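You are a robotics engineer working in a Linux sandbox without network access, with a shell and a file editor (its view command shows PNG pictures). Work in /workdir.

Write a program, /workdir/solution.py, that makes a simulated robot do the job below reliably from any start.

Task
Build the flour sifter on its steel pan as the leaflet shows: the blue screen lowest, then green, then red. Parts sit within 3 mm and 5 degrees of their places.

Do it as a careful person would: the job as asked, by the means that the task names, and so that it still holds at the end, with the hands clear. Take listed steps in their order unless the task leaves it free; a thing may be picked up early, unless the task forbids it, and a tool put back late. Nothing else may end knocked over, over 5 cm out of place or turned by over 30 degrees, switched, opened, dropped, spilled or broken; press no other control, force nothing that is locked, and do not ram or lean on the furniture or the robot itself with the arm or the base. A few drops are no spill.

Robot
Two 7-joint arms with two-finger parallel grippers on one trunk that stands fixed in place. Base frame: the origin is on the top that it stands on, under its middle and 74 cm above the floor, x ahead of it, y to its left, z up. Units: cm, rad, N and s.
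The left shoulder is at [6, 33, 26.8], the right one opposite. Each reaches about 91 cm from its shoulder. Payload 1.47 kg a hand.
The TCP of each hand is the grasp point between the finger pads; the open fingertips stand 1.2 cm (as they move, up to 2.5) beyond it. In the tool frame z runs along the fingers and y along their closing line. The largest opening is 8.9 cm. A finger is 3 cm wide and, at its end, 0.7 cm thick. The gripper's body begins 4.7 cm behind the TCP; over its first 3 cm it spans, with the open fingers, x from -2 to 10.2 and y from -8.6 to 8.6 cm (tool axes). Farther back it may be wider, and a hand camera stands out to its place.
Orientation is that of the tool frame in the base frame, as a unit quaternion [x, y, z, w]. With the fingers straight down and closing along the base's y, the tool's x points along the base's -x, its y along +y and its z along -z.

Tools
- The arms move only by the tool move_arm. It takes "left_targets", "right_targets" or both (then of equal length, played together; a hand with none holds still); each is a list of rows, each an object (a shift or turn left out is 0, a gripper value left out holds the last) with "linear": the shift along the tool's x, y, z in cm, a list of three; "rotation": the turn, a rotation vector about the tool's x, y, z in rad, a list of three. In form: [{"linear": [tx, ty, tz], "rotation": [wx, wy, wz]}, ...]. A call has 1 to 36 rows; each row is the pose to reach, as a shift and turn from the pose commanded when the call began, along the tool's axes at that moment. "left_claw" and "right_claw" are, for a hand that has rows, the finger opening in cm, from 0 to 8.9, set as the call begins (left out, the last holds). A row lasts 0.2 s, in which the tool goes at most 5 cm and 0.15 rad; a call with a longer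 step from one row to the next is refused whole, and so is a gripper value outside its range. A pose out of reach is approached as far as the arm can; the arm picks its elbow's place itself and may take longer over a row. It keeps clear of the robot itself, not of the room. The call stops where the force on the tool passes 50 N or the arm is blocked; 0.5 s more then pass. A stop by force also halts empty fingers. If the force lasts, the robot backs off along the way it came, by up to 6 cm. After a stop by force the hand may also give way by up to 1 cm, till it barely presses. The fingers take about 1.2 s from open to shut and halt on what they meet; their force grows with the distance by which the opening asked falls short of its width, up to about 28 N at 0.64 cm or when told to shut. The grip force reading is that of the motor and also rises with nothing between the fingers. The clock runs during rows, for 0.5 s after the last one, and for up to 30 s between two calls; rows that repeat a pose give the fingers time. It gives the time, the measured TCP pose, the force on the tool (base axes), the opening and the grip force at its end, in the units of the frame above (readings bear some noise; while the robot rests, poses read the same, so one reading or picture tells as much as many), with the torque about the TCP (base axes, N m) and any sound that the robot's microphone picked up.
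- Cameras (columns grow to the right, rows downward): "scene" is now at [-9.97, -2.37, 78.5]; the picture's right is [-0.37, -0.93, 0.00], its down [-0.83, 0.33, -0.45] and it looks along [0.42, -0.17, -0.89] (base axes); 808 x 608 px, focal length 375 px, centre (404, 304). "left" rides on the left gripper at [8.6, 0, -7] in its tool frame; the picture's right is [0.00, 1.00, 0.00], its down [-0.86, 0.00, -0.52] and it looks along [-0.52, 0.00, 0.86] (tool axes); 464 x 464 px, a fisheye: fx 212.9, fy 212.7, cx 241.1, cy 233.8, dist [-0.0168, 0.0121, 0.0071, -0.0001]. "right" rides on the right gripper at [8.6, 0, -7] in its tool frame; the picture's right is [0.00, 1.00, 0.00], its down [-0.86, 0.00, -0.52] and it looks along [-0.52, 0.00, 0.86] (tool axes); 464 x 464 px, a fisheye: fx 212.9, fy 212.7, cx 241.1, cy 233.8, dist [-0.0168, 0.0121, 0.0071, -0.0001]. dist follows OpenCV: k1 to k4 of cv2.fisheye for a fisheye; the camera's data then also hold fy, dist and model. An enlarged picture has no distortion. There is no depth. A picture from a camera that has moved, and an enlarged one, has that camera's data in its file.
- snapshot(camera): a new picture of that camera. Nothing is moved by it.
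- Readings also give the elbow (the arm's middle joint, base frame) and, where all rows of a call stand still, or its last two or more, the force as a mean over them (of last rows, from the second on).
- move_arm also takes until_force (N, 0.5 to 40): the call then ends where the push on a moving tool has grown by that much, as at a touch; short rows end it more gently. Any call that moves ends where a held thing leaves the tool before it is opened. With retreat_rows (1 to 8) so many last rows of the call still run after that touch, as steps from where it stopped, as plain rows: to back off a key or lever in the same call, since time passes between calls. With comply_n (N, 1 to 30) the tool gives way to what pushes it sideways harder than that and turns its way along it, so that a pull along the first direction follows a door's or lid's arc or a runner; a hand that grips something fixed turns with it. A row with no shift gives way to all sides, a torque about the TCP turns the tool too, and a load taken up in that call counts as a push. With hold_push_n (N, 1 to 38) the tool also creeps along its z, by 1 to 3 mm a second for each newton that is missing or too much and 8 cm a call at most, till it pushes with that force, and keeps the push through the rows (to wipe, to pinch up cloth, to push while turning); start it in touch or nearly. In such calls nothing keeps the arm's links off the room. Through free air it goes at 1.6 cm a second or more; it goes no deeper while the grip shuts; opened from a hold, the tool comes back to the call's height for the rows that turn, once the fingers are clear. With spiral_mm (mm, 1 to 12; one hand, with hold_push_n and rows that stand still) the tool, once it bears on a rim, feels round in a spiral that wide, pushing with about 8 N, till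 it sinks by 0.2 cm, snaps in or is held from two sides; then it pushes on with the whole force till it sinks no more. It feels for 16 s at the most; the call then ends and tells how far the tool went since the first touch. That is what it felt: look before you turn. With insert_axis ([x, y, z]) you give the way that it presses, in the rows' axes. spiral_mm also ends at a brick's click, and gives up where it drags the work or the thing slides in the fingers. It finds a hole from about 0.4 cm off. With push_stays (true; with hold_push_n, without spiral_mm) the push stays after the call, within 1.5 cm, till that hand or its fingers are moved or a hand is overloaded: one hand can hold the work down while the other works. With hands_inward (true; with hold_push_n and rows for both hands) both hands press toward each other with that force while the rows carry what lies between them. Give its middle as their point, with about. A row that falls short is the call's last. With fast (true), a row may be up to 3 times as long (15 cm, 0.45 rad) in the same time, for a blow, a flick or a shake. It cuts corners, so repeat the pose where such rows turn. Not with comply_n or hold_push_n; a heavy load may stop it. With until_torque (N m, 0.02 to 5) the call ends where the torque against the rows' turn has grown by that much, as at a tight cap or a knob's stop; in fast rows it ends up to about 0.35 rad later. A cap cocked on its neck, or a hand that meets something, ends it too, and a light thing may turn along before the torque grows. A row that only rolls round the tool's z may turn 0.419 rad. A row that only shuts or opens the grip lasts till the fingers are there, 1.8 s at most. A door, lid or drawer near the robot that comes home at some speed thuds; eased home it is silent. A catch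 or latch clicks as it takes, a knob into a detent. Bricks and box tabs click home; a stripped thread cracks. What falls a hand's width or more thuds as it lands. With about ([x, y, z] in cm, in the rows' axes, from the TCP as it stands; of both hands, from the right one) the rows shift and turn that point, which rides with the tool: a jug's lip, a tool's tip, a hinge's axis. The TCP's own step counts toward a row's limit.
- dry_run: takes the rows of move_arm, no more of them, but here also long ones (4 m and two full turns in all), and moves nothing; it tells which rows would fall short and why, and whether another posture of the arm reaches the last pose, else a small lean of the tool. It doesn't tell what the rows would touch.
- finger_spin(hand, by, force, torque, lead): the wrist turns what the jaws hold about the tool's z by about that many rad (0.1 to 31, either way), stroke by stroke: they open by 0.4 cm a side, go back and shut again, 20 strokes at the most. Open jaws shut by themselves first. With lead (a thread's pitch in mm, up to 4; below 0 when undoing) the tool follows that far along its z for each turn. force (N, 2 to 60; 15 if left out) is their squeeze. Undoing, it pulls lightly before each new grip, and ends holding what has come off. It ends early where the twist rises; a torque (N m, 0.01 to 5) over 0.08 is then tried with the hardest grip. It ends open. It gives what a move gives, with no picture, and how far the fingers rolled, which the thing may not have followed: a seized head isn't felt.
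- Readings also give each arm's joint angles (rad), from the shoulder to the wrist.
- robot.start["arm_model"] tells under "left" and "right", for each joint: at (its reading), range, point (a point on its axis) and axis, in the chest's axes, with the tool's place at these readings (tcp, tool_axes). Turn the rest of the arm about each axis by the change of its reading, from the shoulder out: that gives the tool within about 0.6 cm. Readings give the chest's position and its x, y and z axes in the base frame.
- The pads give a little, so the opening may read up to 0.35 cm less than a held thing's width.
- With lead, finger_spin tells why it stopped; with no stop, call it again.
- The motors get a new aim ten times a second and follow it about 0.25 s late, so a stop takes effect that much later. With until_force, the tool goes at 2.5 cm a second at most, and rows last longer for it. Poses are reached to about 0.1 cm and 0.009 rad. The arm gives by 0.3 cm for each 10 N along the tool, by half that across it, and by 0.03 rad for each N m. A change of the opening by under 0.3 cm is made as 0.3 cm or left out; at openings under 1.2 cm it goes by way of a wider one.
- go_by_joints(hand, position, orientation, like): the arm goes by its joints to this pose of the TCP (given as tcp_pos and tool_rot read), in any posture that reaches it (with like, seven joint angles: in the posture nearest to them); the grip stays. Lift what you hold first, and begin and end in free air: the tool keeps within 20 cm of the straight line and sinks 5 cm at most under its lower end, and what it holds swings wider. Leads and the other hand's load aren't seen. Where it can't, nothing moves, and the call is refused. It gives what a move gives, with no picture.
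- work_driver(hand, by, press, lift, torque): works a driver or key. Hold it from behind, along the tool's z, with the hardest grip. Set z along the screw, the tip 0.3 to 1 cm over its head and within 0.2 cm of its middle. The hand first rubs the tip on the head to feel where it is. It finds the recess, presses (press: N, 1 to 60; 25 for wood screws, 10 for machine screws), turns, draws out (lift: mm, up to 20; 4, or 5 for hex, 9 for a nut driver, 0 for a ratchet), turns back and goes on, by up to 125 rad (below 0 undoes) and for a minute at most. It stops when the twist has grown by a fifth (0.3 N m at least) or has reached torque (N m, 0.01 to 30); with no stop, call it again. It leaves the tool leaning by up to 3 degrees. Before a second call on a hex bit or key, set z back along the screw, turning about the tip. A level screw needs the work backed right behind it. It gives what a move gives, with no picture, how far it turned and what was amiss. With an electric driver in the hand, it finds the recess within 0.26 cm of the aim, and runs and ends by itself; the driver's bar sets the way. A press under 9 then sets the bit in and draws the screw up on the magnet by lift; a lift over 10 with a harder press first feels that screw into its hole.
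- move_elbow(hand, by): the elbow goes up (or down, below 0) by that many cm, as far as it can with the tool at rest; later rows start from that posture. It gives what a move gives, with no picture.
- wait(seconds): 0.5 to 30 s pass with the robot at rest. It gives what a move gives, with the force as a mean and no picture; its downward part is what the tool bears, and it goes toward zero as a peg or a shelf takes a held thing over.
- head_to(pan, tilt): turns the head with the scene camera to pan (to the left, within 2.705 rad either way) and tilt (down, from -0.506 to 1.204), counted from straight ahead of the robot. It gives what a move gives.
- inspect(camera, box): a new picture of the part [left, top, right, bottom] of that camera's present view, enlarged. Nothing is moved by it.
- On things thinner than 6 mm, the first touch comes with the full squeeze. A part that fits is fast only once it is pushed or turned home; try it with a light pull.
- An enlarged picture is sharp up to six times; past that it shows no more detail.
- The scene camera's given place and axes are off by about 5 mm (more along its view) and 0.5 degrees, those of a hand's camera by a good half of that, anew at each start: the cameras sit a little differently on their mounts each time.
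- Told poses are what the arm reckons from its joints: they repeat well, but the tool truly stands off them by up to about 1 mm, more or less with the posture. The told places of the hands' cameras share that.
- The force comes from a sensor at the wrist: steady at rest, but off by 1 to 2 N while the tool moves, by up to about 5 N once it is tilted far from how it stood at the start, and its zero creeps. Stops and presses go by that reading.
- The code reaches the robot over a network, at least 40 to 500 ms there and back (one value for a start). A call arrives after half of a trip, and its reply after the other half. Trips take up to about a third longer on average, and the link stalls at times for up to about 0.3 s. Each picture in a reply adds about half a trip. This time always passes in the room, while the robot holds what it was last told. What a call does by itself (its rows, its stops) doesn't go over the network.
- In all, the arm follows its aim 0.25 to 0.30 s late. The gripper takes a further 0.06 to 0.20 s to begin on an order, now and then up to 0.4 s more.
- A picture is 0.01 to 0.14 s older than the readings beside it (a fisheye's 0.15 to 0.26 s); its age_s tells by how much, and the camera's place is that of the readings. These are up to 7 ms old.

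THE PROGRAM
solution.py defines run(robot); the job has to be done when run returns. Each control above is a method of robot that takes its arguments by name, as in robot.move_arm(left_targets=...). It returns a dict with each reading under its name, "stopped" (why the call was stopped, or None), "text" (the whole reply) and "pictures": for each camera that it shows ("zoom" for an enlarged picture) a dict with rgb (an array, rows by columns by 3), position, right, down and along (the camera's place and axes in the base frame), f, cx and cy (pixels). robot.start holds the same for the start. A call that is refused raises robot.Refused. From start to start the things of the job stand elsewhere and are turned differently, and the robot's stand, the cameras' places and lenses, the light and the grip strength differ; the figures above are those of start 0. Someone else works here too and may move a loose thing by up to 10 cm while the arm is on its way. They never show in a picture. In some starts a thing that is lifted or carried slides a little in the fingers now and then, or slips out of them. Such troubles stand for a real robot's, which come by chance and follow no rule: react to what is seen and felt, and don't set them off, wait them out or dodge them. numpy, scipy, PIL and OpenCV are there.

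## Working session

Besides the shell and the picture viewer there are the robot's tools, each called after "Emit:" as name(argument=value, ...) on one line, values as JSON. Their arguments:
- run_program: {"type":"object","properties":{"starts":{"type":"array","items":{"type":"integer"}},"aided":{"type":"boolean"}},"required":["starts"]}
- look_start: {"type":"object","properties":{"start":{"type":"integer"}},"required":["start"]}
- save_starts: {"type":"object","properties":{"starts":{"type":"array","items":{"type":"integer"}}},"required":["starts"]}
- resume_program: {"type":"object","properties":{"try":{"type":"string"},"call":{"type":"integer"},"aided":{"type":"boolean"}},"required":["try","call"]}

Start 0 reads:
time_s: 0.0
left_tcp_pos: [46.2, -2.84, 30.19]
left_tool_rot: [0.0, 1.0, 0.0, 0.0]
left_wrist_force: [0.0, 0.0, 0.0]
left_moment: [0.0, 0.0, 0.0]
left_opening: 8.88
left_grip_force: 0.1
left_joint angles: [0.546, 0.209, 0.208, 1.574, -0.044, 1.363, -2.382]
left_elbow: [15.01, 26.29, 54.4]
right_tcp_pos: [18.69, -70.94, 27.74]
right_tool_rot: [-0.001, 1.0, 0.001, -0.001]
right_wrist_force: [0.0, 0.0, 0.0]
right_moment: [0.0, 0.0, 0.0]
right_opening: 8.88
right_grip_force: 0.0
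right_joint angles: [-1.223, -0.258, -0.023, 2.166, -0.007, 1.236, 1.897]
right_elbow: [5.1, -30.81, 56.5]
chest position: [-0.01, -0.0, 26.8]
chest axes: [[1.0, 0.0, 0.0], [0.0, 1.0, 0.0], [0.0, 0.0, 1.0]]
head pan, tilt: [-0.374, 1.1]
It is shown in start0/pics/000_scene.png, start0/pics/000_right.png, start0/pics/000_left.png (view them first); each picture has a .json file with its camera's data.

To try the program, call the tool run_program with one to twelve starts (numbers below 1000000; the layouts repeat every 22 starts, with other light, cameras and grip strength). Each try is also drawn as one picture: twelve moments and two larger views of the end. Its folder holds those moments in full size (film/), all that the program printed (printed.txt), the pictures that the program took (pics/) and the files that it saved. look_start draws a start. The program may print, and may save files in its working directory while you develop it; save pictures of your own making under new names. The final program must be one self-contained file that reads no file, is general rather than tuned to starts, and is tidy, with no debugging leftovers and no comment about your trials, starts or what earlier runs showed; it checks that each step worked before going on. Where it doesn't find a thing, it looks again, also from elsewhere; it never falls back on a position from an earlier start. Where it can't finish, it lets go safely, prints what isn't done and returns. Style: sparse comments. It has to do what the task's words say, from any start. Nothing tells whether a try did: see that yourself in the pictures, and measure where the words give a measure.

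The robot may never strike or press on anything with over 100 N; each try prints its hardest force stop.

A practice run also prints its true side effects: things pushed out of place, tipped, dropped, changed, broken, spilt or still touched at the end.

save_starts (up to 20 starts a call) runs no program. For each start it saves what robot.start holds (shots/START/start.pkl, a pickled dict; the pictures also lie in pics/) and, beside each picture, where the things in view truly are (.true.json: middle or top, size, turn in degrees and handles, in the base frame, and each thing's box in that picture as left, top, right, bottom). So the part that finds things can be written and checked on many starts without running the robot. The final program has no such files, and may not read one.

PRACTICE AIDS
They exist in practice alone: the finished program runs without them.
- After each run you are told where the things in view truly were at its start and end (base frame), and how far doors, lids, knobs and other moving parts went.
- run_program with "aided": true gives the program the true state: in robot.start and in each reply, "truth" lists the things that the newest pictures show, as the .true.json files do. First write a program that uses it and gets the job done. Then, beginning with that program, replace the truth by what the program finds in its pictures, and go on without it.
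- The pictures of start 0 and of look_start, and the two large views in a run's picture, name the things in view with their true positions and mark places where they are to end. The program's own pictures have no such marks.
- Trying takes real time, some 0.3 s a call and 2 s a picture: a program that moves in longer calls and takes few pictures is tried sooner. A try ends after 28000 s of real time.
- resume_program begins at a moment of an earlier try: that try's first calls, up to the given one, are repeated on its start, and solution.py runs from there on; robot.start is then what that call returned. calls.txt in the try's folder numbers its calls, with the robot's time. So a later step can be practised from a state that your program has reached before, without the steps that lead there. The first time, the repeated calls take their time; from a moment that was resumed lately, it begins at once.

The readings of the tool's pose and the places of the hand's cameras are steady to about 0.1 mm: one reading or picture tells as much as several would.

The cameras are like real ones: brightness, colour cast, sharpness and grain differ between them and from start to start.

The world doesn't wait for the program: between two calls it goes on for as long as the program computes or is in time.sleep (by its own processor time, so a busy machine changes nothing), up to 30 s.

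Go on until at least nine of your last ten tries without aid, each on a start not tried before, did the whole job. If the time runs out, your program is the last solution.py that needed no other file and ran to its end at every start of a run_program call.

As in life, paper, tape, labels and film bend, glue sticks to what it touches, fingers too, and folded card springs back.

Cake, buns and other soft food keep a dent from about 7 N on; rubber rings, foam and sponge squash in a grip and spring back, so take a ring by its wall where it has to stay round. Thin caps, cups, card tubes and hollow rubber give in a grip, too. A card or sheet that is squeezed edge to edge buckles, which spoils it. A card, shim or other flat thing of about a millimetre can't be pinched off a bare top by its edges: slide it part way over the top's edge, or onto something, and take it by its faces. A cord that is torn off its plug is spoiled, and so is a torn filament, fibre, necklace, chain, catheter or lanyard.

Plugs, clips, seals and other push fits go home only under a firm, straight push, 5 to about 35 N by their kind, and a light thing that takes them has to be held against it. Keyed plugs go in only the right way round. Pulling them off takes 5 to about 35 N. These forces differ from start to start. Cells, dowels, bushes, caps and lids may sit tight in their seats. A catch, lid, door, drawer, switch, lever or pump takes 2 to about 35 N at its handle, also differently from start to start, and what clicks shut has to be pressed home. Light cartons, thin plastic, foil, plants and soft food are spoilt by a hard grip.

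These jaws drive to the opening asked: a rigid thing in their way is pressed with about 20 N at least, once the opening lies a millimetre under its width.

```bash
cd /workdir; ls -laR . | head -50; cat start0/pics/*.json; nproc; free -g; python3 -c "import cv2, scipy, numpy; print(cv2.__version__, scipy.__version__, numpy.__version__)"; pip list 2>/dev/null
```

```text
.:
total 16
drwxr-xr-x  4 agent agent 4096 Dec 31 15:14 .
drwxr-xr-x 22 root  root  4096 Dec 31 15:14 ..
drwxr-xr-x  2 agent agent 4096 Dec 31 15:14 pics
drwxr-xr-x  3 agent agent 4096 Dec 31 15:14 start0

./pics:
total 8
drwxr-xr-x 2 agent agent 4096 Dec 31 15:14 .
drwxr-xr-x 4 agent agent 4096 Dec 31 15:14 ..

./start0:
total 12
drwxr-xr-x 3 agent agent 4096 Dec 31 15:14 .
drwxr-xr-x 4 agent agent 4096 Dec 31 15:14 ..
drwxr-xr-x 2 agent agent 4096 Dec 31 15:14 pics

./start0/pics:
total 1180
drwxr-xr-x 2 agent agent   4096 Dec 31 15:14 .
drwxr-xr-x 3 agent agent   4096 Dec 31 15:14 ..
-rw-r--r-- 1 agent agent    266 Jan  1  1970 000_left.json
-rw-r--r-- 1 agent agent 282297 Jan  1  1970 000_left.png
-rw-r--r-- 1 agent agent    270 Jan  1  1970 000_right.json
-rw-r--r-- 1 agent agent 252188 Jan  1  1970 000_right.png
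-rw-r--r-- 1 agent agent    193 Jan  1  1970 000_scene.json
-rw-r--r-- 1 agent agent 647543 Jan  1  1970 000_scene.png
{"position": [37.55, -2.86, 37.16], "right": [0.0007, 1.0, 0.0014], "down": [0.8554, -0.0013, 0.518], "along": [0.518, 0.0008, -0.8554], "f": 212.9, "cx": 241.1, "cy": 233.8, "fy": 212.7, "dist": [-0.0168, 0.0121, 0.0071, -0.0001], "model": "fisheye", "age_s": 0.22}{"position": [10.02, -71.02, 34.74], "right": [-0.0014, 1.0, 0.0039], "down": [0.8563, -0.0009, 0.5164], "along": [0.5164, 0.004, -0.8563], "f": 212.9, "cx": 241.1, "cy": 233.8, "fy": 212.7, "dist": [-0.0168, 0.0121, 0.0071, -0.0001], "model": "fisheye", "age_s": 0.251}{"position": [-9.97, -2.37, 78.5], "right": [-0.3654, -0.9308, 0.0], "down": [-0.8294, 0.3256, -0.4541], "along": [0.4227, -0.1659, -0.891], "f": 375.4, "cx": 404.0, "cy": 304.0, "age_s": 0.04}2
               total        used        free      shared  buff/cache   available
Mem:               3           0           3           0           0           3
Swap:              0           0           0
4.12.0 1.16.1 2.3.5
```

View /workdir/start0/pics/000_scene.png

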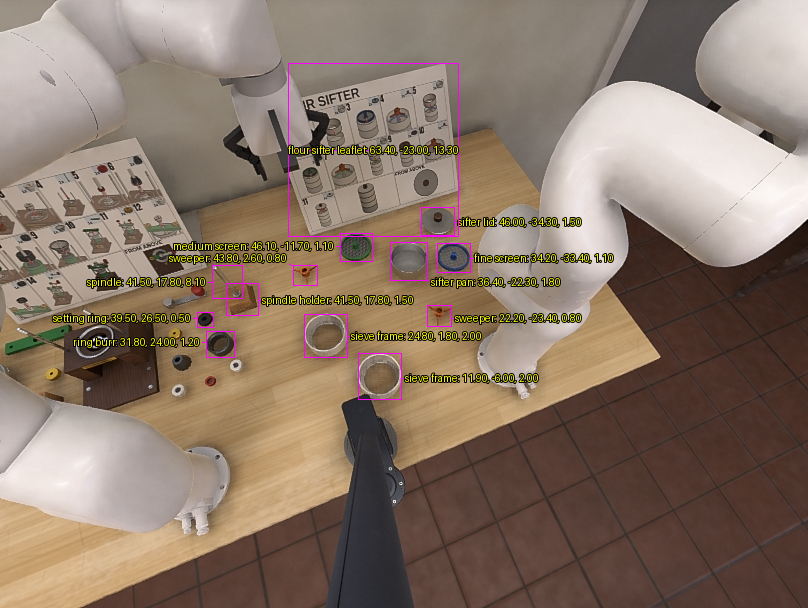

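View /workdir/start0/pics/000_right.png

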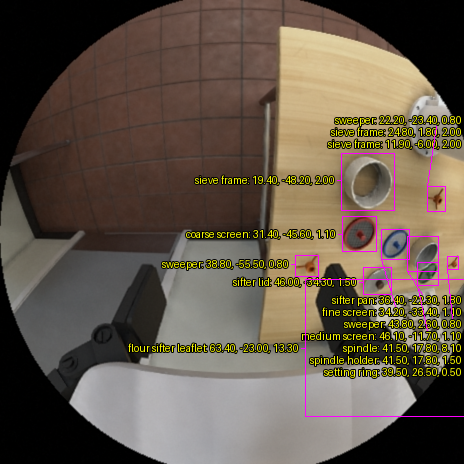

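View /workdir/start0/pics/000_left.png

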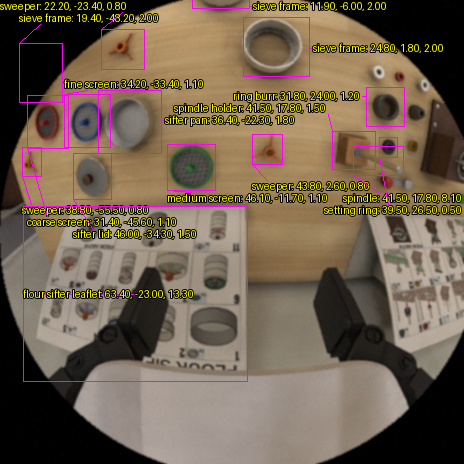

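Emit:
save_starts(starts=[0,1,2,3,4,5,6,7,8,9,10,11,12,13,14,15,16,17,18,19])

```text
shots/0: start.pkl, pics/000_scene.true.json, pics/000_right.true.json, pics/000_left.true.json
shots/1: start.pkl, pics/000_scene.true.json, pics/000_right.true.json, pics/000_left.true.json
shots/2: start.pkl, pics/000_scene.true.json, pics/000_right.true.json, pics/000_left.true.json
shots/3: start.pkl, pics/000_scene.true.json, pics/000_right.true.json, pics/000_left.true.json
shots/4: start.pkl, pics/000_scene.true.json, pics/000_right.true.json, pics/000_left.true.json
shots/5: start.pkl, pics/000_scene.true.json, pics/000_right.true.json, pics/000_left.true.json
shots/6: start.pkl, pics/000_scene.true.json, pics/000_right.true.json, pics/000_left.true.json
shots/7: start.pkl, pics/000_scene.true.json, pics/000_right.true.json, pics/000_left.true.json
shots/8: start.pkl, pics/000_scene.true.json, pics/000_right.true.json, pics/000_left.true.json
shots/9: start.pkl, pics/000_scene.true.json, pics/000_right.true.json, pics/000_left.true.json
shots/10: start.pkl, pics/000_scene.true.json, pics/000_right.true.json, pics/000_left.true.json
shots/11: start.pkl, pics/000_scene.true.json, pics/000_right.true.json, pics/000_left.true.json
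shots/12: start.pkl, pics/000_scene.true.json, pics/000_right.true.json, pics/000_left.true.json
shots/13: start.pkl, pics/000_scene.true.json, pics/000_right.true.json, pics/000_left.true.json
shots/14: start.pkl, pics/000_scene.true.json, pics/000_right.true.json, pics/000_left.true.json
shots/15: start.pkl, pics/000_scene.true.json, pics/000_right.true.json, pics/000_left.true.json
shots/16: start.pkl, pics/000_scene.true.json, pics/000_right.true.json, pics/000_left.true.json
shots/17: start.pkl, pics/000_scene.true.json, pics/000_right.true.json, pics/000_left.true.json
shots/18: start.pkl, pics/000_scene.true.json, pics/000_right.true.json, pics/000_left.true.json
shots/19: start.pkl, pics/000_scene.true.json, pics/000_right.true.json, pics/000_left.true.json
```

```bash
cd /workdir; ls -R shots | head -30; cat shots/0/pics/*scene*.true.json
```

```text
shots:
0
1
10
11
12
13
14
15
16
17
18
19
2
3
4
5
6
7
8
9

shots/0:
pics
start.pkl

shots/0/pics:
000_left.json
000_left.png
000_left.true.json
{"time_s": 0.0, "things": [{"name": "sifter pan", "centre": [36.4, -22.3, 1.8], "size": [8.8, 8.8, 3.6], "yaw": -92.0, "tilt": 0, "foot_top_z": [0.0, 3.6], "box": [390, 242, 427, 280]}, {"name": "sieve frame", "centre": [11.9, -6.0, 2.0], "size": [8.8, 8.8, 4.0], "yaw": -95.0, "tilt": 0, "foot_top_z": [0.0, 4.0], "box": [358, 353, 401, 399]}, {"name": "fine screen", "centre": [34.2, -33.4, 1.1], "size": [8.0, 8.0, 2.2], "yaw": -4.0, "tilt": 0, "foot_top_z": [0.0, 2.2], "box": [437, 243, 470, 272]}, {"name": "sweeper", "centre": [43.8, 2.6, 0.8], "size": [4.9, 5.7, 1.6], "yaw": 51.0, "tilt": 0, "foot_top_z": [0.0, 1.6], "box": [293, 265, 317, 285]}, {"name": "sieve frame", "centre": [19.4, -48.2, 2.0], "size": [8.8, 8.8, 4.0], "yaw": 2.0, "tilt": 0, "foot_top_z": [0.0, 4.0]},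 {"name": "medium screen", "centre": [46.1, -11.7, 1.1], "size": [8.0, 8.0, 2.2], "yaw": -91.0, "tilt": 0, "foot_top_z": [0.0, 2.2], "box": [340, 233, 372, 261]}, {"name": "sweeper", "centre": [38.8, -55.5, 0.8], "size": [4.9, 5.7, 1.6], "yaw": 158.0, "tilt": 0, "foot_top_z": [0.0, 1.6]}, {"name": "sieve frame", "centre": [24.8, 1.8, 2.0], "size": [8.8, 8.8, 4.0], "yaw": 161.0, "tilt": 0, "foot_top_z": [0.0, 4.0], "box": [304, 314, 347, 357]}, {"name": "coarse screen", "centre": [31.4, -45.6, 1.1], "size": [8.0, 8.0, 2.2], "yaw": -91.0, "tilt": 0, "foot_top_z": [0.0, 2.2]}, {"name": "sweeper", "centre": [22.2, -23.4, 0.8], "size": [4.9, 5.7, 1.6], "yaw": 32.0, "tilt": 0, "foot_top_z": [0.0, 1.6], "box": [427, 305, 451, 326]}, {"name": "sifter lid", "centre": [46.0, -34.3, 1.5], "size": [8.8, 8.8, 3.0], "yaw": -66.0, "tilt": 0, "foot_top_z": [0.0, 3.0], "box": [421, 207, 454, 235]}, {"name": "spindle", "centre": [41.5, 17.8, 8.1], "size": [1.8, 1.8, 13.4], "yaw": -90.0, "tilt": 0, "foot_top_z": [1.4, 14.8], "box": [212, 265, 242, 298]}, {"name": "flour sifter leaflet", "centre": [63.4, -23.0, 13.3], "size": [42.0, 19.3, 26.5], "yaw": -90.0, "tilt": 0, "foot_top_z": [0.0, 26.5], "box": [288, 63, 458, 236]}, {"name": "spindle holder", "centre": [41.5, 17.8, 1.5], "size": [6.0, 6.0, 3.0], "yaw": -90.0, "tilt": 0, "foot_top_z": [0.0, 3.0], "box": [226, 283, 258, 315]}, {"name": "ring burr", "centre": [31.8, 24.0, 1.2], "size": [5.1, 5.1, 2.4], "yaw": -90.0, "tilt": 0, "foot_top_z": [0.0, 2.4], "box": [206, 331, 234, 357]}, {"name": "setting ring", "centre": [39.5, 26.5, 0.5], "size": [3.2, 3.2, 1.0], "yaw": -90.0, "tilt": 0, "foot_top_z": [0.0, 1.0], "box": [197, 312, 213, 327]}]}
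```

```bash
cd /workdir; cat > summ.py <<'E'
import json,pickle,sys
for s in range(20):
    st=pickle.load(open(f'shots/{s}/start.pkl','rb'))
    if s==0:
        for k,v in st.items():
            if k=='pictures':
                for c,p in v.items(): print(c,{a:(b if a!='rgb' else b.shape) for a,b in p.items()})
            else: print(k,v)
    T={}
    for c in ('scene','left','right'):
        for t in json.load(open(f'shots/{s}/pics/000_{c}.true.json'))['things']:
            T[(t['name'],tuple(t['centre']))]=t
    print('==',s,st['left_tcp_pos'],st['right_tcp_pos'],st.get('head pan, tilt'))
    print('  ', '; '.join(f"{k[0].replace('sifter ','')} {k[1][0]:.0f},{k[1][1]:.0f},{k[1][2]} y{t['yaw']:.0f}"+(f" T{t['tilt']}" if t['tilt'] else '') for k,t in sorted(T.items())))
E
python3 summ.py
```

```text
stopped None
text time_s: 0.0
left_tcp_pos: [46.2, -2.84, 30.19]
left_tool_rot: [0.0, 1.0, 0.0, 0.0]
left_wrist_force: [0.0, 0.0, 0.0]
left_moment: [0.0, 0.0, 0.0]
left_opening: 8.88
left_grip_force: 0.1
left_joint angles: [0.546, 0.209, 0.208, 1.574, -0.044, 1.363, -2.382]
left_elbow: [15.01, 26.29, 54.4]
right_tcp_pos: [18.69, -70.94, 27.74]
right_tool_rot: [-0.001, 1.0, 0.001, -0.001]
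right_wrist_force: [0.0, 0.0, 0.0]
right_moment: [0.0, 0.0, 0.0]
right_opening: 8.88
right_grip_force: 0.0
right_joint angles: [-1.223, -0.258, -0.023, 2.166, -0.007, 1.236, 1.897]
right_elbow: [5.1, -30.81, 56.5]
chest position: [-0.01, -0.0, 26.8]
chest axes: [[1.0, 0.0, 0.0], [0.0, 1.0, 0.0], [0.0, 0.0, 1.0]]
head pan, tilt: [-0.374, 1.1]
time_s 0.0
left_tcp_pos [46.2, -2.84, 30.19]
left_tool_rot [0.0, 1.0, 0.0, 0.0]
left_wrist_force [0.0, 0.0, 0.0]
left_moment [0.0, 0.0, 0.0]
left_opening 8.88
left_grip_force 0.1
left_joint angles [0.546, 0.209, 0.208, 1.574, -0.044, 1.363, -2.382]
left_elbow [15.01, 26.29, 54.4]
right_tcp_pos [18.69, -70.94, 27.74]
right_tool_rot [-0.001, 1.0, 0.001, -0.001]
right_wrist_force [0.0, 0.0, 0.0]
right_moment [0.0, 0.0, 0.0]
right_opening 8.88
right_grip_force 0.0
right_joint angles [-1.223, -0.258, -0.023, 2.166, -0.007, 1.236, 1.897]
right_elbow [5.1, -30.81, 56.5]
chest position [-0.01, -0.0, 26.8]
chest axes [[1.0, 0.0, 0.0], [0.0, 1.0, 0.0], [0.0, 0.0, 1.0]]
head pan, tilt [-0.374, 1.1]
scene {'position': array([-9.97, -2.37, 78.5 ]), 'right': array([-0.3654, -0.9308,  0.    ]), 'down': array([-0.8294,  0.3256, -0.4541]), 'along': array([ 0.4227, -0.1659, -0.891 ]), 'f': 375.4, 'cx': 404.0, 'cy': 304.0, 'age_s': 0.04, 'rgb': (608, 808, 3)}
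right {'position': array([ 10.02, -71.02,  34.74]), 'right': array([-0.0014,  1.    ,  0.0039]), 'down': array([ 0.8563, -0.0009,  0.5164]), 'along': array([ 0.5164,  0.004 , -0.8563]), 'f': 212.9, 'cx': 241.1, 'cy': 233.8, 'fy': 212.7, 'dist': array([-0.0168,  0.0121,  0.0071, -0.0001]), 'model': 'fisheye', 'age_s': 0.251, 'rgb': (464, 464, 3)}
left {'position': array([37.55, -2.86, 37.16]), 'right': array([7.0e-04, 1.0e+00, 1.4e-03]), 'down': array([ 0.8554, -0.0013,  0.518 ]), 'along': array([ 5.180e-01,  8.000e-04, -8.554e-01]), 'f': 212.9, 'cx': 241.1, 'cy': 233.8, 'fy': 212.7, 'dist': array([-0.0168,  0.0121,  0.0071, -0.0001]), 'model': 'fisheye', 'age_s': 0.22, 'rgb': (464, 464, 3)}
arm_model {'left': {'at': [0.54681, 0.21014, 0.207, 1.57359, -0.04381, 1.36275, -2.38307], 'range': [[-3.05433, 3.05433], [-2.02458, 2.05949], [-3.05433, 3.05433], [-0.05236, 3.15905], [-3.05433, 3.05433], [-1.65806, 3.10669], [-3.05433, 3.05433]], 'point': [[6.0, 33.0, 0.0], [6.0, 33.0, 0.0], [11.22, 29.82, 28.66], [14.95, 26.29, 27.59], [40.67, 2.39, 28.08], [40.67, 2.39, 28.08], [46.19, -2.84, 18.38]], 'axis': [[0.0, 0.0, -1.0], [0.5199, 0.8542, 0.0], [-0.1781, 0.1084, -0.978], [0.6805, 0.7315, -0.0429], [-0.7102, 0.6729, 0.2069], [0.6878, 0.7259, 0.0], [0.0002, -0.0002, 1.0]], 'slides': [False, False, False, False, False, False, False], 'tcp': [46.18, -2.84, 3.4], 'tool_axes': [[-1.0, -0.0001, 0.0002], [-0.0001, 1.0, 0.0002], [-0.0002, 0.0002, -1.0]]}, 'right': {'at': [-1.22348, -0.25848, -0.02199, 2.16683, -0.00716, 1.23622, 1.89752], 'range': [[-3.05433, 3.05433], [-2.02458, 2.05949], [-3.05433, 3.05433], [-0.05236, 3.15905], [-3.05433, 3.05433], [-1.65806, 3.10669], [-3.05433, 3.05433]], 'point': [[6.0, -33.0, 0.0], [6.0, -33.0, 0.0], [3.45, -25.96, 28.33], [5.07, -30.77, 29.67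], [16.27, -63.8, 25.64], [16.27, -63.8, 25.64], [18.7, -70.97, 15.92]], 'axis': [[0.0, 0.0, 1.0], [0.9403, 0.3404, 0.0], [-0.087, 0.2404, 0.9668], [0.9473, 0.3204, 0.0056], [0.3041, -0.8932, -0.3312], [0.9465, 0.3226, -0.0012], [-0.0021, 0.0024, -1.0]], 'slides': [False, False, False, False, False, False, False], 'tcp': [18.67, -70.94, 0.94], 'tool_axes': [[-1.0, -0.0019, 0.0021], [-0.0019, 1.0, 0.0024], [-0.0021, 0.0024, -1.0]]}}
== 0 [46.2, -2.84, 30.19] [18.69, -70.94, 27.74] [-0.374, 1.1]
   coarse screen 31,-46,1.1 y-91; fine screen 34,-33,1.1 y-4; flour leaflet 63,-23,13.3 y-90; medium screen 46,-12,1.1 y-91; ring burr 32,24,1.2 y-90; setting ring 40,26,0.5 y-90; sieve frame 12,-6,2.0 y-95; sieve frame 19,-48,2.0 y2; sieve frame 25,2,2.0 y161; lid 46,-34,1.5 y-66; pan 36,-22,1.8 y-92; spindle 42,18,8.1 y-90; spindle holder 42,18,1.5 y-90; sweeper 22,-23,0.8 y32; sweeper 39,-56,0.8 y158; sweeper 44,3,0.8 y51
== 1 [45.32, 9.5, 25.52] [46.1, -31.2, 24.7] [0.042, 1.121]Traceback (most recent call last):
  File "/workdir/summ.py", line 14, in <module>
    print('  ', '; '.join(f"{k[0].replace('sifter ','')} {k[1][0]:.0f},{k[1][1]:.0f},{k[1][2]} y{t['yaw']:.0f}"+(f" T{t['tilt']}" if t['tilt'] else '') for k,t in sorted(T.items())))
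                ~~~~~~~~~^^^^^^^^^^^^^^^^^^^^^^^^^^^^^^^^^^^^^^^^^^^^^^^^^^^^^^^^^^^^^^^^^^^^^^^^^^^^^^^^^^^^^^^^^^^^^^^^^^^^^^^^^^^^^^^^^^^^^^^^^^^^^^^^^^^^^^^^^^^^^^^^^^^^^^^^^^^^
  File "/workdir/summ.py", line 14, in <genexpr>
    print('  ', '; '.join(f"{k[0].replace('sifter ','')} {k[1][0]:.0f},{k[1][1]:.0f},{k[1][2]} y{t['yaw']:.0f}"+(f" T{t['tilt']}" if t['tilt'] else '') for k,t in sorted(T.items())))
                                                                                                 ~^^^^^^^
KeyError: 'yaw'
```

```bash
cd /workdir; python3 -c "
from PIL import Image
ims=[Image.open(f'shots/{s}/pics/000_scene.png') for s in range(1,7)]
W=Image.new('RGB',(808*2,608*3))
for i,im in enumerate(ims): W.paste(im,((i%2)*808,(i//2)*608))
W.save('m.png')"
```

```text
(no output)
```

View /workdir/m.png

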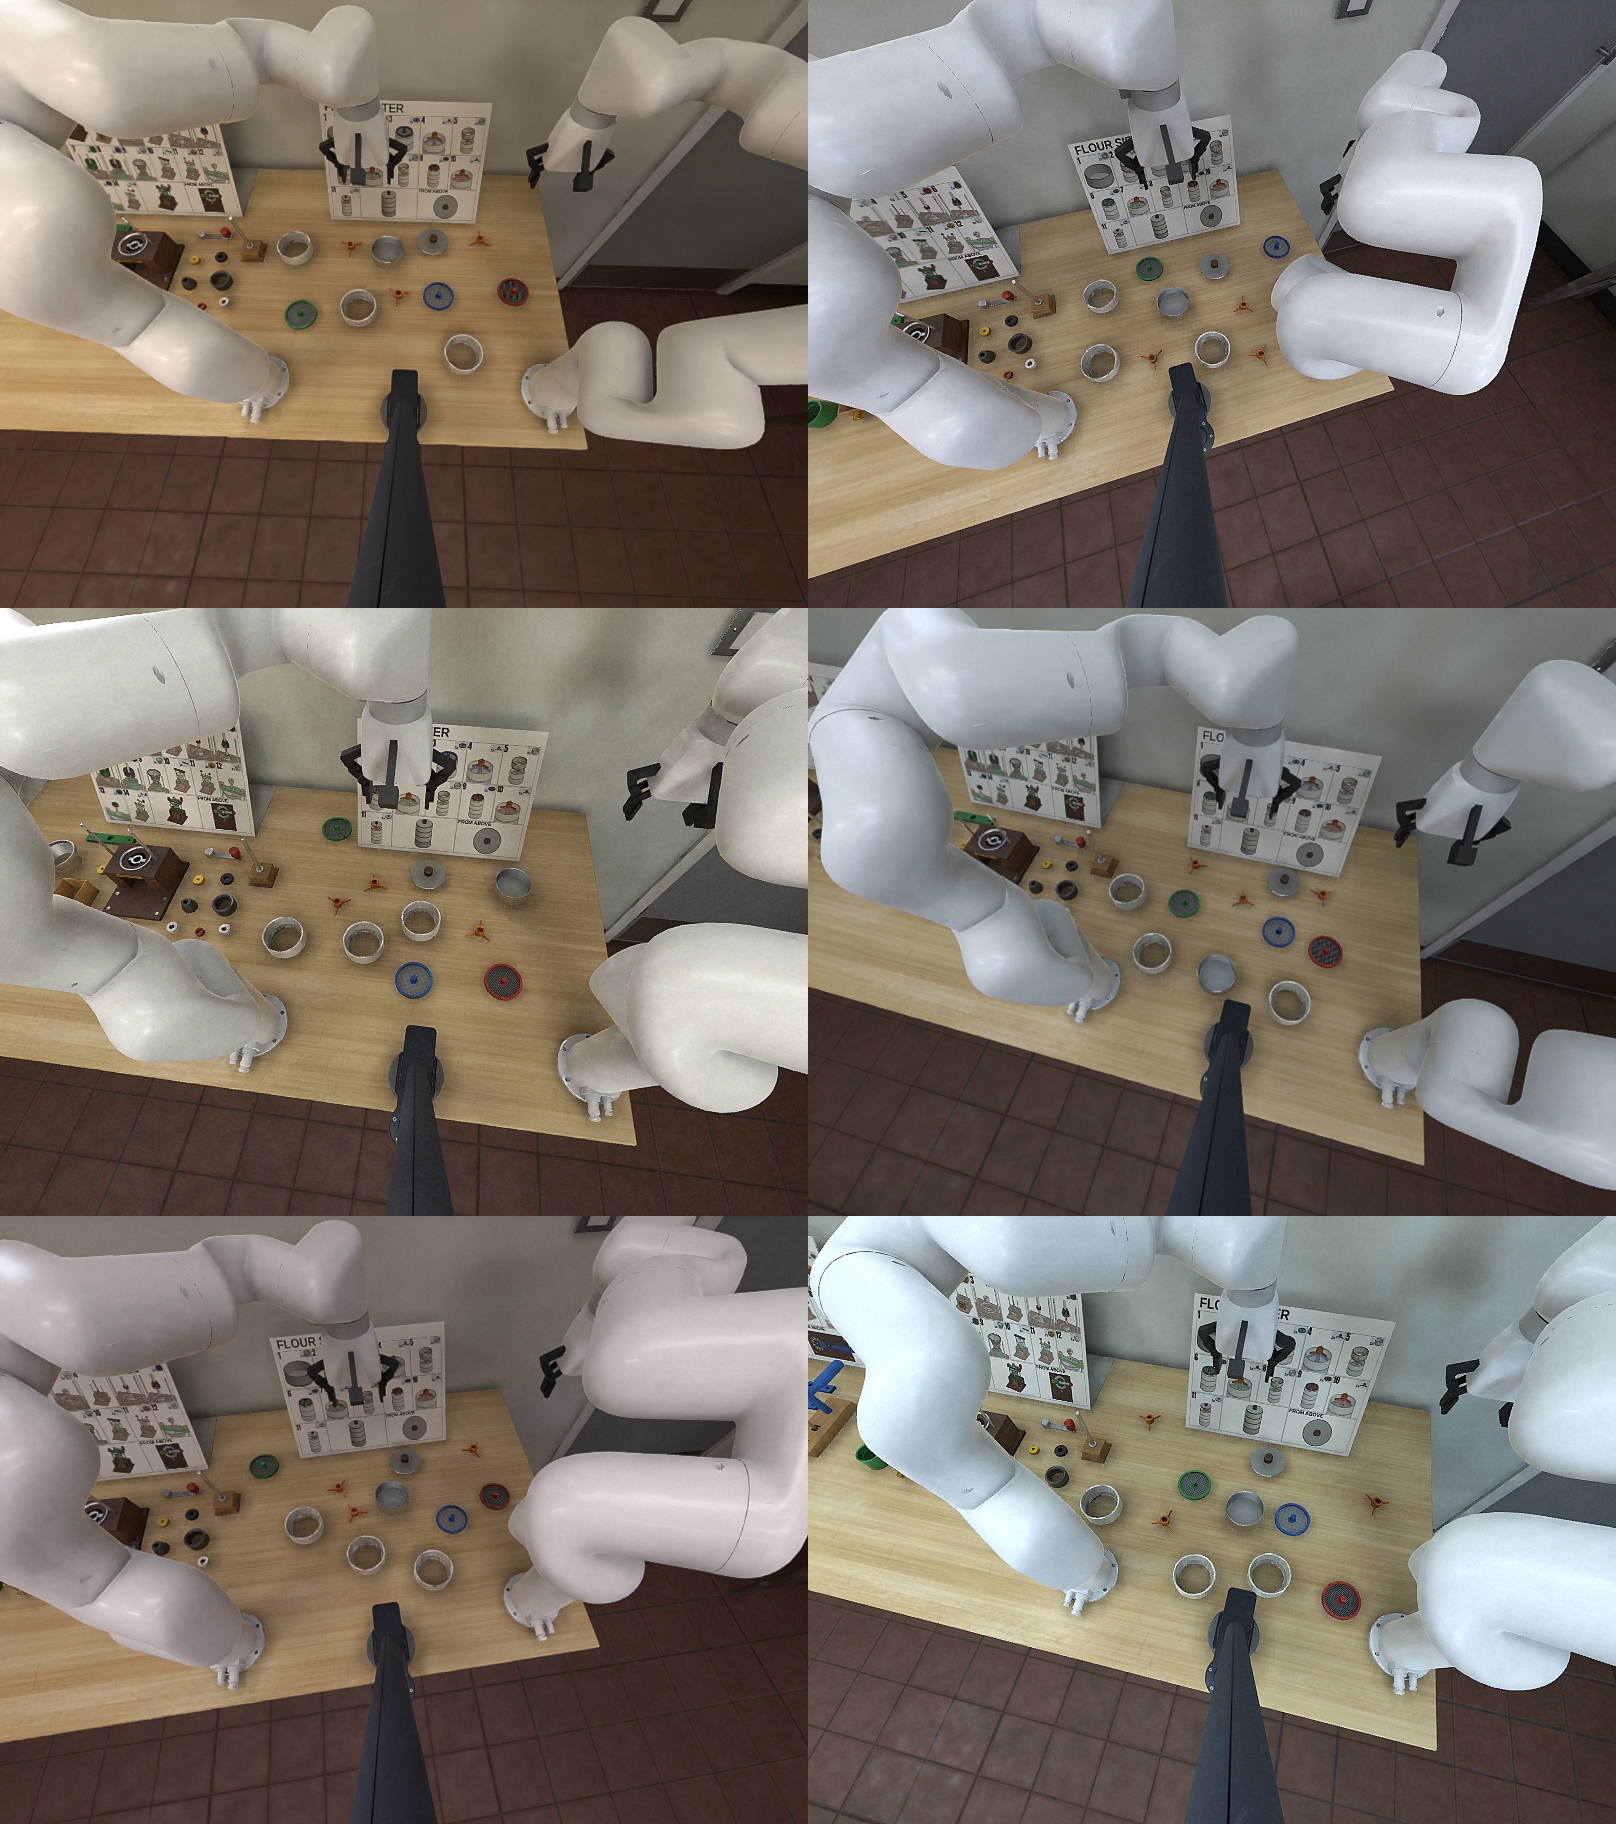

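Emit:
save_starts(starts=[20,21,22,23])

```text
shots/20: start.pkl, pics/000_scene.true.json, pics/000_right.true.json, pics/000_left.true.json
shots/21: start.pkl, pics/000_scene.true.json, pics/000_right.true.json, pics/000_left.true.json
shots/22: start.pkl, pics/000_scene.true.json, pics/000_right.true.json, pics/000_left.true.json
shots/23: start.pkl, pics/000_scene.true.json, pics/000_right.true.json, pics/000_left.true.json
```

```bash
cd /workdir; cat > summ.py <<'E'
import json,pickle,sys
for s in range(24):
    st=pickle.load(open(f'shots/{s}/start.pkl','rb'))
    T={}
    for c in ('scene','left','right'):
        for t in json.load(open(f'shots/{s}/pics/000_{c}.true.json'))['things']:
            if 'centre' in t: T[(t['name'],tuple(t['centre']))]=t
            else: print(t)
    print('==',s,st['left_tcp_pos'],st['right_tcp_pos'],st.get('head pan, tilt'),st['chest position'])
    print('  ', '; '.join(f"{k[0].replace('sifter ','').replace(' screen','').replace('sieve ','')} {k[1][0]:.0f},{k[1][1]:.0f}"+(f" T{t['tilt']}" if t.get('tilt') else '') for k,t in sorted(T.items())))
E
python3 summ.py
```

```text
== 0 [46.2, -2.84, 30.19] [18.69, -70.94, 27.74] [-0.374, 1.1] [-0.01, -0.0, 26.8]
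   coarse 31,-46; fine 34,-33; flour leaflet 63,-23; medium 46,-12; ring burr 32,24; setting ring 40,26; frame 12,-6; frame 19,-48; frame 25,2; lid 46,-34; pan 36,-22; spindle 42,18; spindle holder 42,18; sweeper 22,-23; sweeper 39,-56; sweeper 44,3
== 1 [45.32, 9.5, 25.52] [46.1, -31.2, 24.7] [0.042, 1.121] [0.01, -0.0, 26.8]
   coarse 32,-28; fine 30,-8; flour leaflet 63,2; light switch rocker 73,-50; medium 23,27; frame 14,-13; frame 25,12; frame 42,31; lid 47,-7; pan 42,6; spindle 42,43; spindle holder 42,43; sweeper 29,2; sweeper 45,17; sweeper 47,-19
== 2 [38.44, -7.62, 34.12] [29.28, -45.6, 24.83] [-0.288, 1.138] [-0.0, 0.02, 26.8]
   coarse 23,-36; fine 37,-37; flour leaflet 58,-8; medium 40,2; frame 11,-9; frame 15,19; frame 34,16; lid 36,-17; pan 27,-2; sweeper 6,-21; sweeper 13,7; sweeper 22,-21
== 3 [38.34, 7.95, 33.83] [42.23, -35.57, 31.61] [0.124, 1.047] [-0.0, 0.0, 26.81]
   coarse 21,-16; fine 19,2; flour leaflet 64,0; light switch rocker 73,-50; medium 59,28; frame 25,32; frame 26,14; frame 33,2; lid 47,2; pan 45,-18; spindle 42,43; sweeper 33,-11; sweeper 36,23; sweeper 42,14
== 4 [38.57, 6.5, 30.38] [38.0, -26.28, 29.92] [0.244, 1.086] [0.0, -0.01, 26.8]
   coarse 27,-18; fine 29,-6; flour leaflet 58,2; light switch rocker 68,-50; medium 31,19; frame 12,-11; frame 15,22; frame 30,33; lid 44,-5; pan 14,6; spindle 36,43; sweeper 35,5; sweeper 41,-16; sweeper 42,19
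== 5 [46.23, 0.33, 27.45] [39.27, -41.22, 31.0] [-0.141, 1.084] [0.0, -0.01, 26.81]
   coarse 34,-32; fine 29,-19; flour leaflet 64,-2; light switch rocker 73,-55; medium 52,29; frame 15,-12; frame 21,3; frame 31,18; lid 48,-10; pan 36,-5; spindle 42,38; sweeper 34,6; sweeper 42,10; sweeper 50,-30
== 6 [45.48, 8.55, 25.76] [42.47, -32.35, 28.32] [0.232, 1.143] [-0.01, 0.02, 26.81]
   coarse 12,-21; fine 29,-8; flour leaflet 58,2; medium 32,16; frame 10,10; frame 14,-5; frame 22,35; lid 43,0; pan 28,3; spindle 36,43; spindle holder 36,43; sweeper 22,20; sweeper 36,-27; sweeper 48,32
== 7 [45.99, 4.7, 23.97] [37.72, -26.76, 34.96] [-0.056, 1.117] [-0.01, 0.0, 26.8]
   coarse 29,-28; fine 36,-10; flour leaflet 64,1; medium 36,16; frame 14,-4; frame 21,12; frame 50,32; lid 48,-5; pan 35,2; spindle 42,43; spindle holder 42,43; sweeper 11,15; sweeper 41,-20; sweeper 46,19
== 8 [38.99, 3.5, 33.51] [38.22, -26.08, 33.89] [-0.024, 1.14] [0.01, -0.0, 26.8]
   coarse 11,-18; fine 32,-10; flour leaflet 58,2; medium 28,16; frame 12,10; frame 14,-4; frame 20,28; lid 44,-5; pan 31,2; sweeper 32,-25; sweeper 40,14; sweeper 50,31
== 9 [46.13, 3.88, 25.05] [42.03, -48.39, 24.8] [-0.138, 1.073] [-0.01, -0.0, 26.79]
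   coarse 28,-36; fine 47,-26; flour leaflet 63,-3; medium 35,14; frame 21,-12; frame 21,1; frame 23,26; lid 47,-6; pan 35,-4; spindle 42,38; spindle holder 42,38; sweeper 32,-14; sweeper 46,26; sweeper 47,11
== 10 [38.54, 6.89, 29.56] [39.49, -33.94, 31.76] [0.117, 1.155] [0.0, -0.0, 26.79]
   coarse 29,-27; fine 28,-13; flour leaflet 58,2; medium 41,14; frame 6,16; frame 13,-12; frame 39,30; lid 44,-5; pan 27,6; spindle 36,43; sweeper 14,-2; sweeper 19,18; sweeper 38,-20
== 11 [39.07, 3.21, 27.72] [43.2, -31.59, 26.14] [0.086, 1.129] [-0.01, -0.02, 26.81]
   coarse 28,-32; fine 42,-8; flour leaflet 58,5; light switch rocker 68,-50; medium 36,22; frame 16,-7; frame 16,6; frame 22,34; lid 41,6; pan 28,5; spindle 36,43; sweeper 20,-21; sweeper 20,17; sweeper 39,-29
== 12 [49.95, 1.47, 30.3] [45.08, -44.32, 30.22] [-0.094, 1.122] [0.01, 0.01, 26.8]
   coarse 33,-38; fine 32,-18; flour leaflet 63,-3; medium 37,19; frame 10,-17; frame 18,12; frame 24,30; lid 47,-4; pan 32,0; spindle 42,38; sweeper 16,-2; sweeper 46,-21; sweeper 48,12
== 13 [45.43, -8.84, 24.58] [39.2, -50.66, 30.08] [-0.08, 1.098] [-0.01, -0.01, 26.8]
   coarse 42,-34; fine 55,-34; flour leaflet 63,-3; light switch rocker 73,-55; medium 40,9; frame 11,11; frame 12,-6; frame 26,11; lid 39,-20; pan 27,-2; sweeper 20,-27; sweeper 30,26; sweeper 43,29
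== 14 [38.36, 7.76, 33.71] [37.85, -26.46, 34.79] [0.056, 1.138] [0.0, 0.01, 26.82]
   coarse 13,-16; fine 30,-13; flour leaflet 58,2; medium 28,15; frame 15,13; frame 16,-4; frame 21,30; lid 44,-5; pan 29,2; spindle 36,43; sweeper 40,11; sweeper 42,21; sweeper 46,-28
== 15 [46.22, -2.22, 34.78] [38.27, -49.29, 28.99] [0.003, 1.105] [0.01, -0.01, 26.78]
   coarse 36,-35; fine 34,-20; flour leaflet 64,-3; light switch rocker 73,-55; medium 38,11; frame 18,-12; frame 21,10; frame 39,25; lid 48,-8; pan 34,-3; sweeper 15,-25; sweeper 20,26; sweeper 47,3
== 16 [45.84, -6.27, 21.94] [35.88, -43.82, 31.69] [-0.332, 1.072] [-0.0, -0.0, 26.79]
   coarse 24,-34; fine 23,-16; flour leaflet 63,-13; medium 46,-9; frame 19,-1; frame 24,14; frame 40,-44; lid 48,-21; pan 35,-13; spindle 42,28; spindle holder 42,28; sweeper 37,-24; sweeper 48,2; sweeper 54,15
== 17 [55.08, 7.45, 26.11] [38.41, -25.72, 34.79] [0.105, 1.063] [0.0, 0.01, 26.79]
   coarse 40,-13; fine 45,-26; flour leaflet 59,2; medium 28,16; frame 11,11; frame 19,-12; frame 25,29; lid 42,2; pan 30,2; spindle 36,43; sweeper 19,-0; sweeper 37,26; sweeper 49,33
== 18 [45.76, -7.0, 24.92] [42.05, -48.39, 30.52] [-0.145, 1.117] [-0.02, 0.01, 26.79]
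   coarse 27,-34; fine 43,-32; flour leaflet 64,-10; medium 23,-13; frame 11,-15; frame 23,2; frame 47,17; lid 48,-19; pan 35,-18; spindle 42,28; spindle holder 42,28; sweeper 34,6; sweeper 40,-5; sweeper 43,-44
== 19 [39.02, 3.38, 29.66] [36.45, -28.4, 34.44] [-0.059, 1.138] [-0.02, -0.0, 26.79]
   coarse 35,-25; fine 28,-12; flour leaflet 58,2; medium 30,12; frame 12,0; frame 19,18; frame 25,30; lid 44,-5; pan 29,-0; sweeper 16,-21; sweeper 43,11; sweeper 46,32
== 20 [38.6, 6.69, 32.26] [41.22, -33.94, 27.14] [0.063, 1.091] [0.01, 0.01, 26.79]
   coarse 32,-29; fine 38,-10; flour leaflet 63,2; light switch rocker 73,-50; medium 34,15; frame 14,10; frame 27,-13; frame 33,27; lid 48,-5; pan 31,1; spindle 42,43; sweeper 41,5; sweeper 53,-31; sweeper 56,32
== 21 [37.86, 9.91, 29.98] [38.77, -25.3, 29.45] [-0.089, 1.093] [-0.0, 0.01, 26.8]
   bush 26,42; coarse 29,-24; fine 46,-15; flour leaflet 64,-5; medium 34,10; frame 20,8; frame 21,-5; frame 31,24; lid 48,1; pan 35,-1; spindle 42,38; spindle holder 42,38; sweeper 35,-13; sweeper 42,25; sweeper 47,12
== 22 [38.98, -3.76, 27.66] [35.67, -52.22, 26.28] [-0.443, 1.098] [0.01, -0.01, 26.78]
   bush 26,22; coarse 31,-46; fine 34,-33; flour leaflet 63,-23; medium 46,-12; ring burr 32,24; frame 12,-6; frame 19,-48; frame 25,2; lid 46,-34; pan 36,-22; spindle 42,18; spindle holder 42,18; sweeper 22,-23; sweeper 39,-56; sweeper 44,3
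== 23 [38.49, 7.09, 31.26] [41.63, -29.76, 27.08] [0.117, 1.096] [0.01, -0.0, 26.81]
   coarse 32,-28; fine 30,-8; flour leaflet 63,2; light switch rocker 73,-50; medium 23,27; frame 14,-13; frame 25,12; frame 42,31; lid 47,-7; pan 42,6; spindle 42,43; sweeper 29,2; sweeper 45,17; sweeper 47,-19
```

```bash
cd /workdir; mkdir -p dev; cat > dev/lib0.py <<'E'
import numpy as np, cv2, pickle
from scipy.spatial.transform import Rotation as Rot

def down(yaw=0.0):
    return Rot.from_euler('z', yaw) * Rot.from_quat([0, 1, 0, 0])

class Arm:
    def __init__(s, robot, side):
        s.r, s.side = robot, side
        s.last = robot.start
        s.p = np.array(robot.start[side + '_tcp_pos'], float)
        s.R = Rot.from_quat(robot.start[side + '_tool_rot'])
    def sync(s, o):
        s.last = o
        s.p = np.array(o[s.side + '_tcp_pos'], float)
        s.R = Rot.from_quat(o[s.side + '_tool_rot'])
    def go(s, p, R=None, step=4.0, claw=None, hold=0, **kw):
        p = np.array(p, float); R = s.R if R is None else R
        while True:
            d = s.R.inv().apply(p - s.p); w = (s.R.inv() * R).as_rotvec()
            n = max(1, int(np.ceil(max(np.linalg.norm(d) / step, np.linalg.norm(w) / 0.14))))
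            m = min(n, 36 - hold)
            rows = [dict(linear=list(d * (i + 1) / n), rotation=list(w * (i + 1) / n)) for i in range(m)]
            rows += [rows[-1]] * hold
            a = {s.side + '_targets': rows}
            if claw is not None: a[s.side + '_claw'] = claw
            o = s.r.move_arm(**a, **kw)
            s.last = o
            if o['stopped']:
                print('STOP', o['stopped']); s.sync(o); return o
            s.p = s.p + s.R.apply(d * m / n); s.R = s.R * Rot.from_rotvec(w * m / n)
            if m == n: return o

def project(pic, P):
    d = np.asarray(P, float) - pic['position']
    x, y, z = d @ pic['right'], d @ pic['down'], d @ pic['along']
    if pic.get('model') == 'fisheye':
        r = np.hypot(x, y); t = np.arctan2(r, z); k = pic['dist']
        td = t * (1 + k[0] * t**2 + k[1] * t**4 + k[2] * t**6 + k[3] * t**8)
        s = td / np.maximum(r, 1e-9)
        return np.stack([pic['cx'] + pic['f'] * x * s, pic['cy'] + pic['fy'] * y * s], -1)
    return np.stack([pic['cx'] + pic['f'] * x / z, pic['cy'] + pic.get('fy', pic['f']) * y / z], -1)
E
cat dev/lib0.py > solution.py; cat >> solution.py <<'E'

def run(robot):
    L, R = Arm(robot, 'left'), Arm(robot, 'right')
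    print(robot.start['truth'])
    o = L.go([35, 35, 35])
    print(o['text']); print(o.keys(), o['pictures'].keys())
    o = robot.snapshot(camera='scene')
    print(o['text'])
    for box in ([288, 63, 458, 236], [288,80,378,160], [370,60,460,140],[288,150,378,240], [370,130,460,210], [385,235,480,285], [295,305,405,405]):
        o = robot.inspect(camera='scene', box=box)
        print(o['text'], {k: v for k, v in o['pictures']['zoom'].items() if k != 'rgb'}, o['pictures']['zoom']['rgb'].shape)
    def view(A, P, h=12, back=0):
        o = A.go([P[0] + back, P[1], h], hold=2)
        pic = robot.snapshot(camera=A.side)['pictures'][A.side]
        u, v = project(pic, P)
        w = 212 * 6 / np.linalg.norm(np.array(P) - pic['position'])
        o = robot.inspect(camera=A.side, box=[int(max(0,u - w)), int(max(0,v - w)), int(min(464,u + w)), int(min(464,v + w))])
        print(P, o['text'], {k: v for k, v in o['pictures']['zoom'].items() if k != 'rgb'}, o['pictures']['zoom']['rgb'].shape)
    R.go([30, -45, 27])
    view(R, [36.4, -22.3, 1.8], 9)
    view(R, [34.2, -33.4, 1.1], 7)
    view(R, [46.0, -34.3, 1.5], 7, -3)
    view(R, [38.8, -55.5, 0.8], 5)
    view(R, [31.4, -45.6, 1.1], 7)
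    view(R, [24.8, 1.8, 2.0], 9)
    view(R, [24.8, 1.8, 2.0], 8, 7)
    view(R, [43.8, 2.6, .8], 5, -3)
E
```

```text
(no output)
```

Emit:
run_program(starts=[0], aided=true)

```text
start 0: the program ran to its end; ended at 32 s after 34 calls; force stops 0; side effects: none; picture: runs/003_start0/film.png
truly, at the start (base frame, cm): sifter pan middle [36.4, -22.3, 1.8], turned -92.0 degrees; sieve frame middle [11.9, -6.0, 2.0], turned -95.0 degrees; fine screen middle [34.2, -33.4, 1.1], turned -4.0 degrees; sweeper middle [43.8, 2.6, 0.8], turned 51.0 degrees; sieve frame middle [19.4, -48.2, 2.0], turned 2.0 degrees; medium screen middle [46.1, -11.7, 1.1], turned -91.0 degrees; sweeper middle [38.8, -55.5, 0.8], turned 158.0 degrees; sieve frame middle [24.8, 1.8, 2.0], turned 161.0 degrees; coarse screen middle [31.4, -45.6, 1.1], turned -91.0 degrees; sweeper middle [22.2, -23.4, 0.8], turned 32.0 degrees; sifter lid middle [46.0, -34.3, 1.5], turned -66.0 degrees; spindle middle [41.5, 17.8, 8.1], turned -90.0 degrees; flour sifter leaflet middle [63.4, -23.0, 13.3], turned -90.0 degrees; spindle holder middle [41.5, 17.8, 1.5], turned -90.0 degrees; ring burr middle [31.8, 24.0, 1.2], turned -90.0 degrees; setting ring middle [39.5, 26.5, 0.5], turned -90.0 degrees
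truly, at the end (base frame, cm): sifter pan middle [36.4, -22.3, 1.8], turned -92.0 degrees; sieve frame middle [11.9, -6.0, 2.0], turned -95.0 degrees; fine screen middle [34.2, -33.4, 1.1], turned -4.0 degrees; sweeper middle [43.8, 2.6, 0.8], turned 51.0 degrees; sieve frame middle [19.4, -48.2, 2.0], turned 2.0 degrees; medium screen middle [46.1, -11.7, 1.1], turned -91.0 degrees; sweeper middle [38.8, -55.5, 0.8], turned 158.0 degrees; sieve frame middle [24.8, 1.8, 2.0], turned 161.0 degrees; coarse screen middle [31.4, -45.6, 1.1], turned -91.0 degrees; sweeper middle [22.2, -23.4, 0.8], turned 32.0 degrees; sifter lid middle [46.0, -34.3, 1.5], turned -66.0 degrees; spindle middle [41.5, 17.8, 8.1], turned -90.0 degrees; spindle holder middle [41.5, 17.8, 1.5], turned -90.0 degrees; bush middle [25.5, 21.5, 0.9], turned -90.0 degrees; cone burr middle [30.8, 32.5, 1.3], turned -90.0 degrees; thumb nut middle [38.0, 33.0, 0.7], turned -90.0 degrees
es; it has an f, cx and cy of its own {'position': array([ 27.77, -22.38,  16.06]), 'right': array([-0.0022,  1.    ,  0.0016]), 'down': array([0.8571, 0.0011, 0.5151]), 'along': array([ 0.5151,  0.0025, -0.8571]), 'f': 590.7, 'cx': 232.0, 'cy': 231.1, 'age_s': 0.26} (464, 464, 3)
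[34.2, -33.4, 1.1] 2.49 times; it has an f, cx and cy of its own {'position': array([ 25.55, -33.45,  13.99]), 'right': array([-0.002 ,  1.    ,  0.0028]), 'down': array([8.570e-01, 3.000e-04, 5.154e-01]), 'along': array([ 0.5154,  0.0034, -0.857 ]), 'f': 530.5, 'cx': 232.2, 'cy': 200.0, 'age_s': 0.248} (464, 464, 3)
[46.0, -34.3, 1.5] 2.64 times; it has an f, cx and cy of its own {'position': array([ 34.32, -34.35,  13.97]), 'right': array([-0.002 ,  1.    ,  0.0018]), 'down': array([8.568e-01, 8.000e-04, 5.157e-01]), 'along': array([ 0.5157,  0.0026, -0.8568]), 'f': 561.4, 'cx': 233.8, 'cy': 88.9, 'age_s': 0.253} (464, 464, 3)
[38.8, -55.5, 0.8] 2.15 times; it has an f, cx and cy of its own {'position': array([ 30.07, -55.57,  11.96]), 'right': array([-0.0022,  1.    ,  0.0037]), 'down': array([ 0.8562, -0.    ,  0.5166]), 'along': array([ 0.5166,  0.0042, -0.8562]), 'f': 456.8, 'cx': 232.1, 'cy': 160.1, 'age_s': 0.259} (464, 464, 3)
[31.4, -45.6, 1.1] 2.50 times; it has an f, cx and cy of its own {'position': array([ 22.81, -45.65,  13.99]), 'right': array([-0.002 ,  1.    ,  0.0039]), 'down': array([ 8.564e-01, -3.000e-04,  5.163e-01]), 'along': array([ 0.5163,  0.0044, -0.8564]), 'f': 531.2, 'cx': 235.3, 'cy': 203.0, 'age_s': 0.235} (464, 464, 3)
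[24.8, 1.8, 2.0] 1.77 times; it has an f, cx and cy of its own {'position': array([ 17.93, -10.88,  15.48]), 'right': array([-4.0e-04,  1.0e+00,  4.7e-03]), 'down': array([ 0.8572, -0.0022,  0.5149]), 'along': array([ 0.5149,  0.0042, -0.8572]), 'f': 377.4, 'cx': -153.6, 'cy': 273.9, 'age_s': 0.249} (464, 464, 3)
[24.8, 1.8, 2.0] 1.77 times; it has an f, cx and cy of its own {'position': array([ 17.93, -10.89,  15.47]), 'right': array([-5.0e-04,  1.0e+00,  4.5e-03]), 'down': array([ 0.8572, -0.0019,  0.515 ]), 'along': array([ 0.515 ,  0.0041, -0.8571]), 'f': 377.4, 'cx': -153.6, 'cy': 273.9, 'age_s': 0.246} (464, 464, 3)
[43.8, 2.6, 0.8] 3.51 times; it has an f, cx and cy of its own {'position': array([ 17.93, -10.89,  15.47]), 'right': array([-5.0e-04,  1.0e+00,  4.5e-03]), 'down': array([ 0.8572, -0.0019,  0.515 ]), 'along': array([ 0.515 ,  0.0041, -0.8572]), 'f': 746.4, 'cx': -194.2, 'cy': -230.3, 'age_s': 0.243} (464, 464, 3)
```

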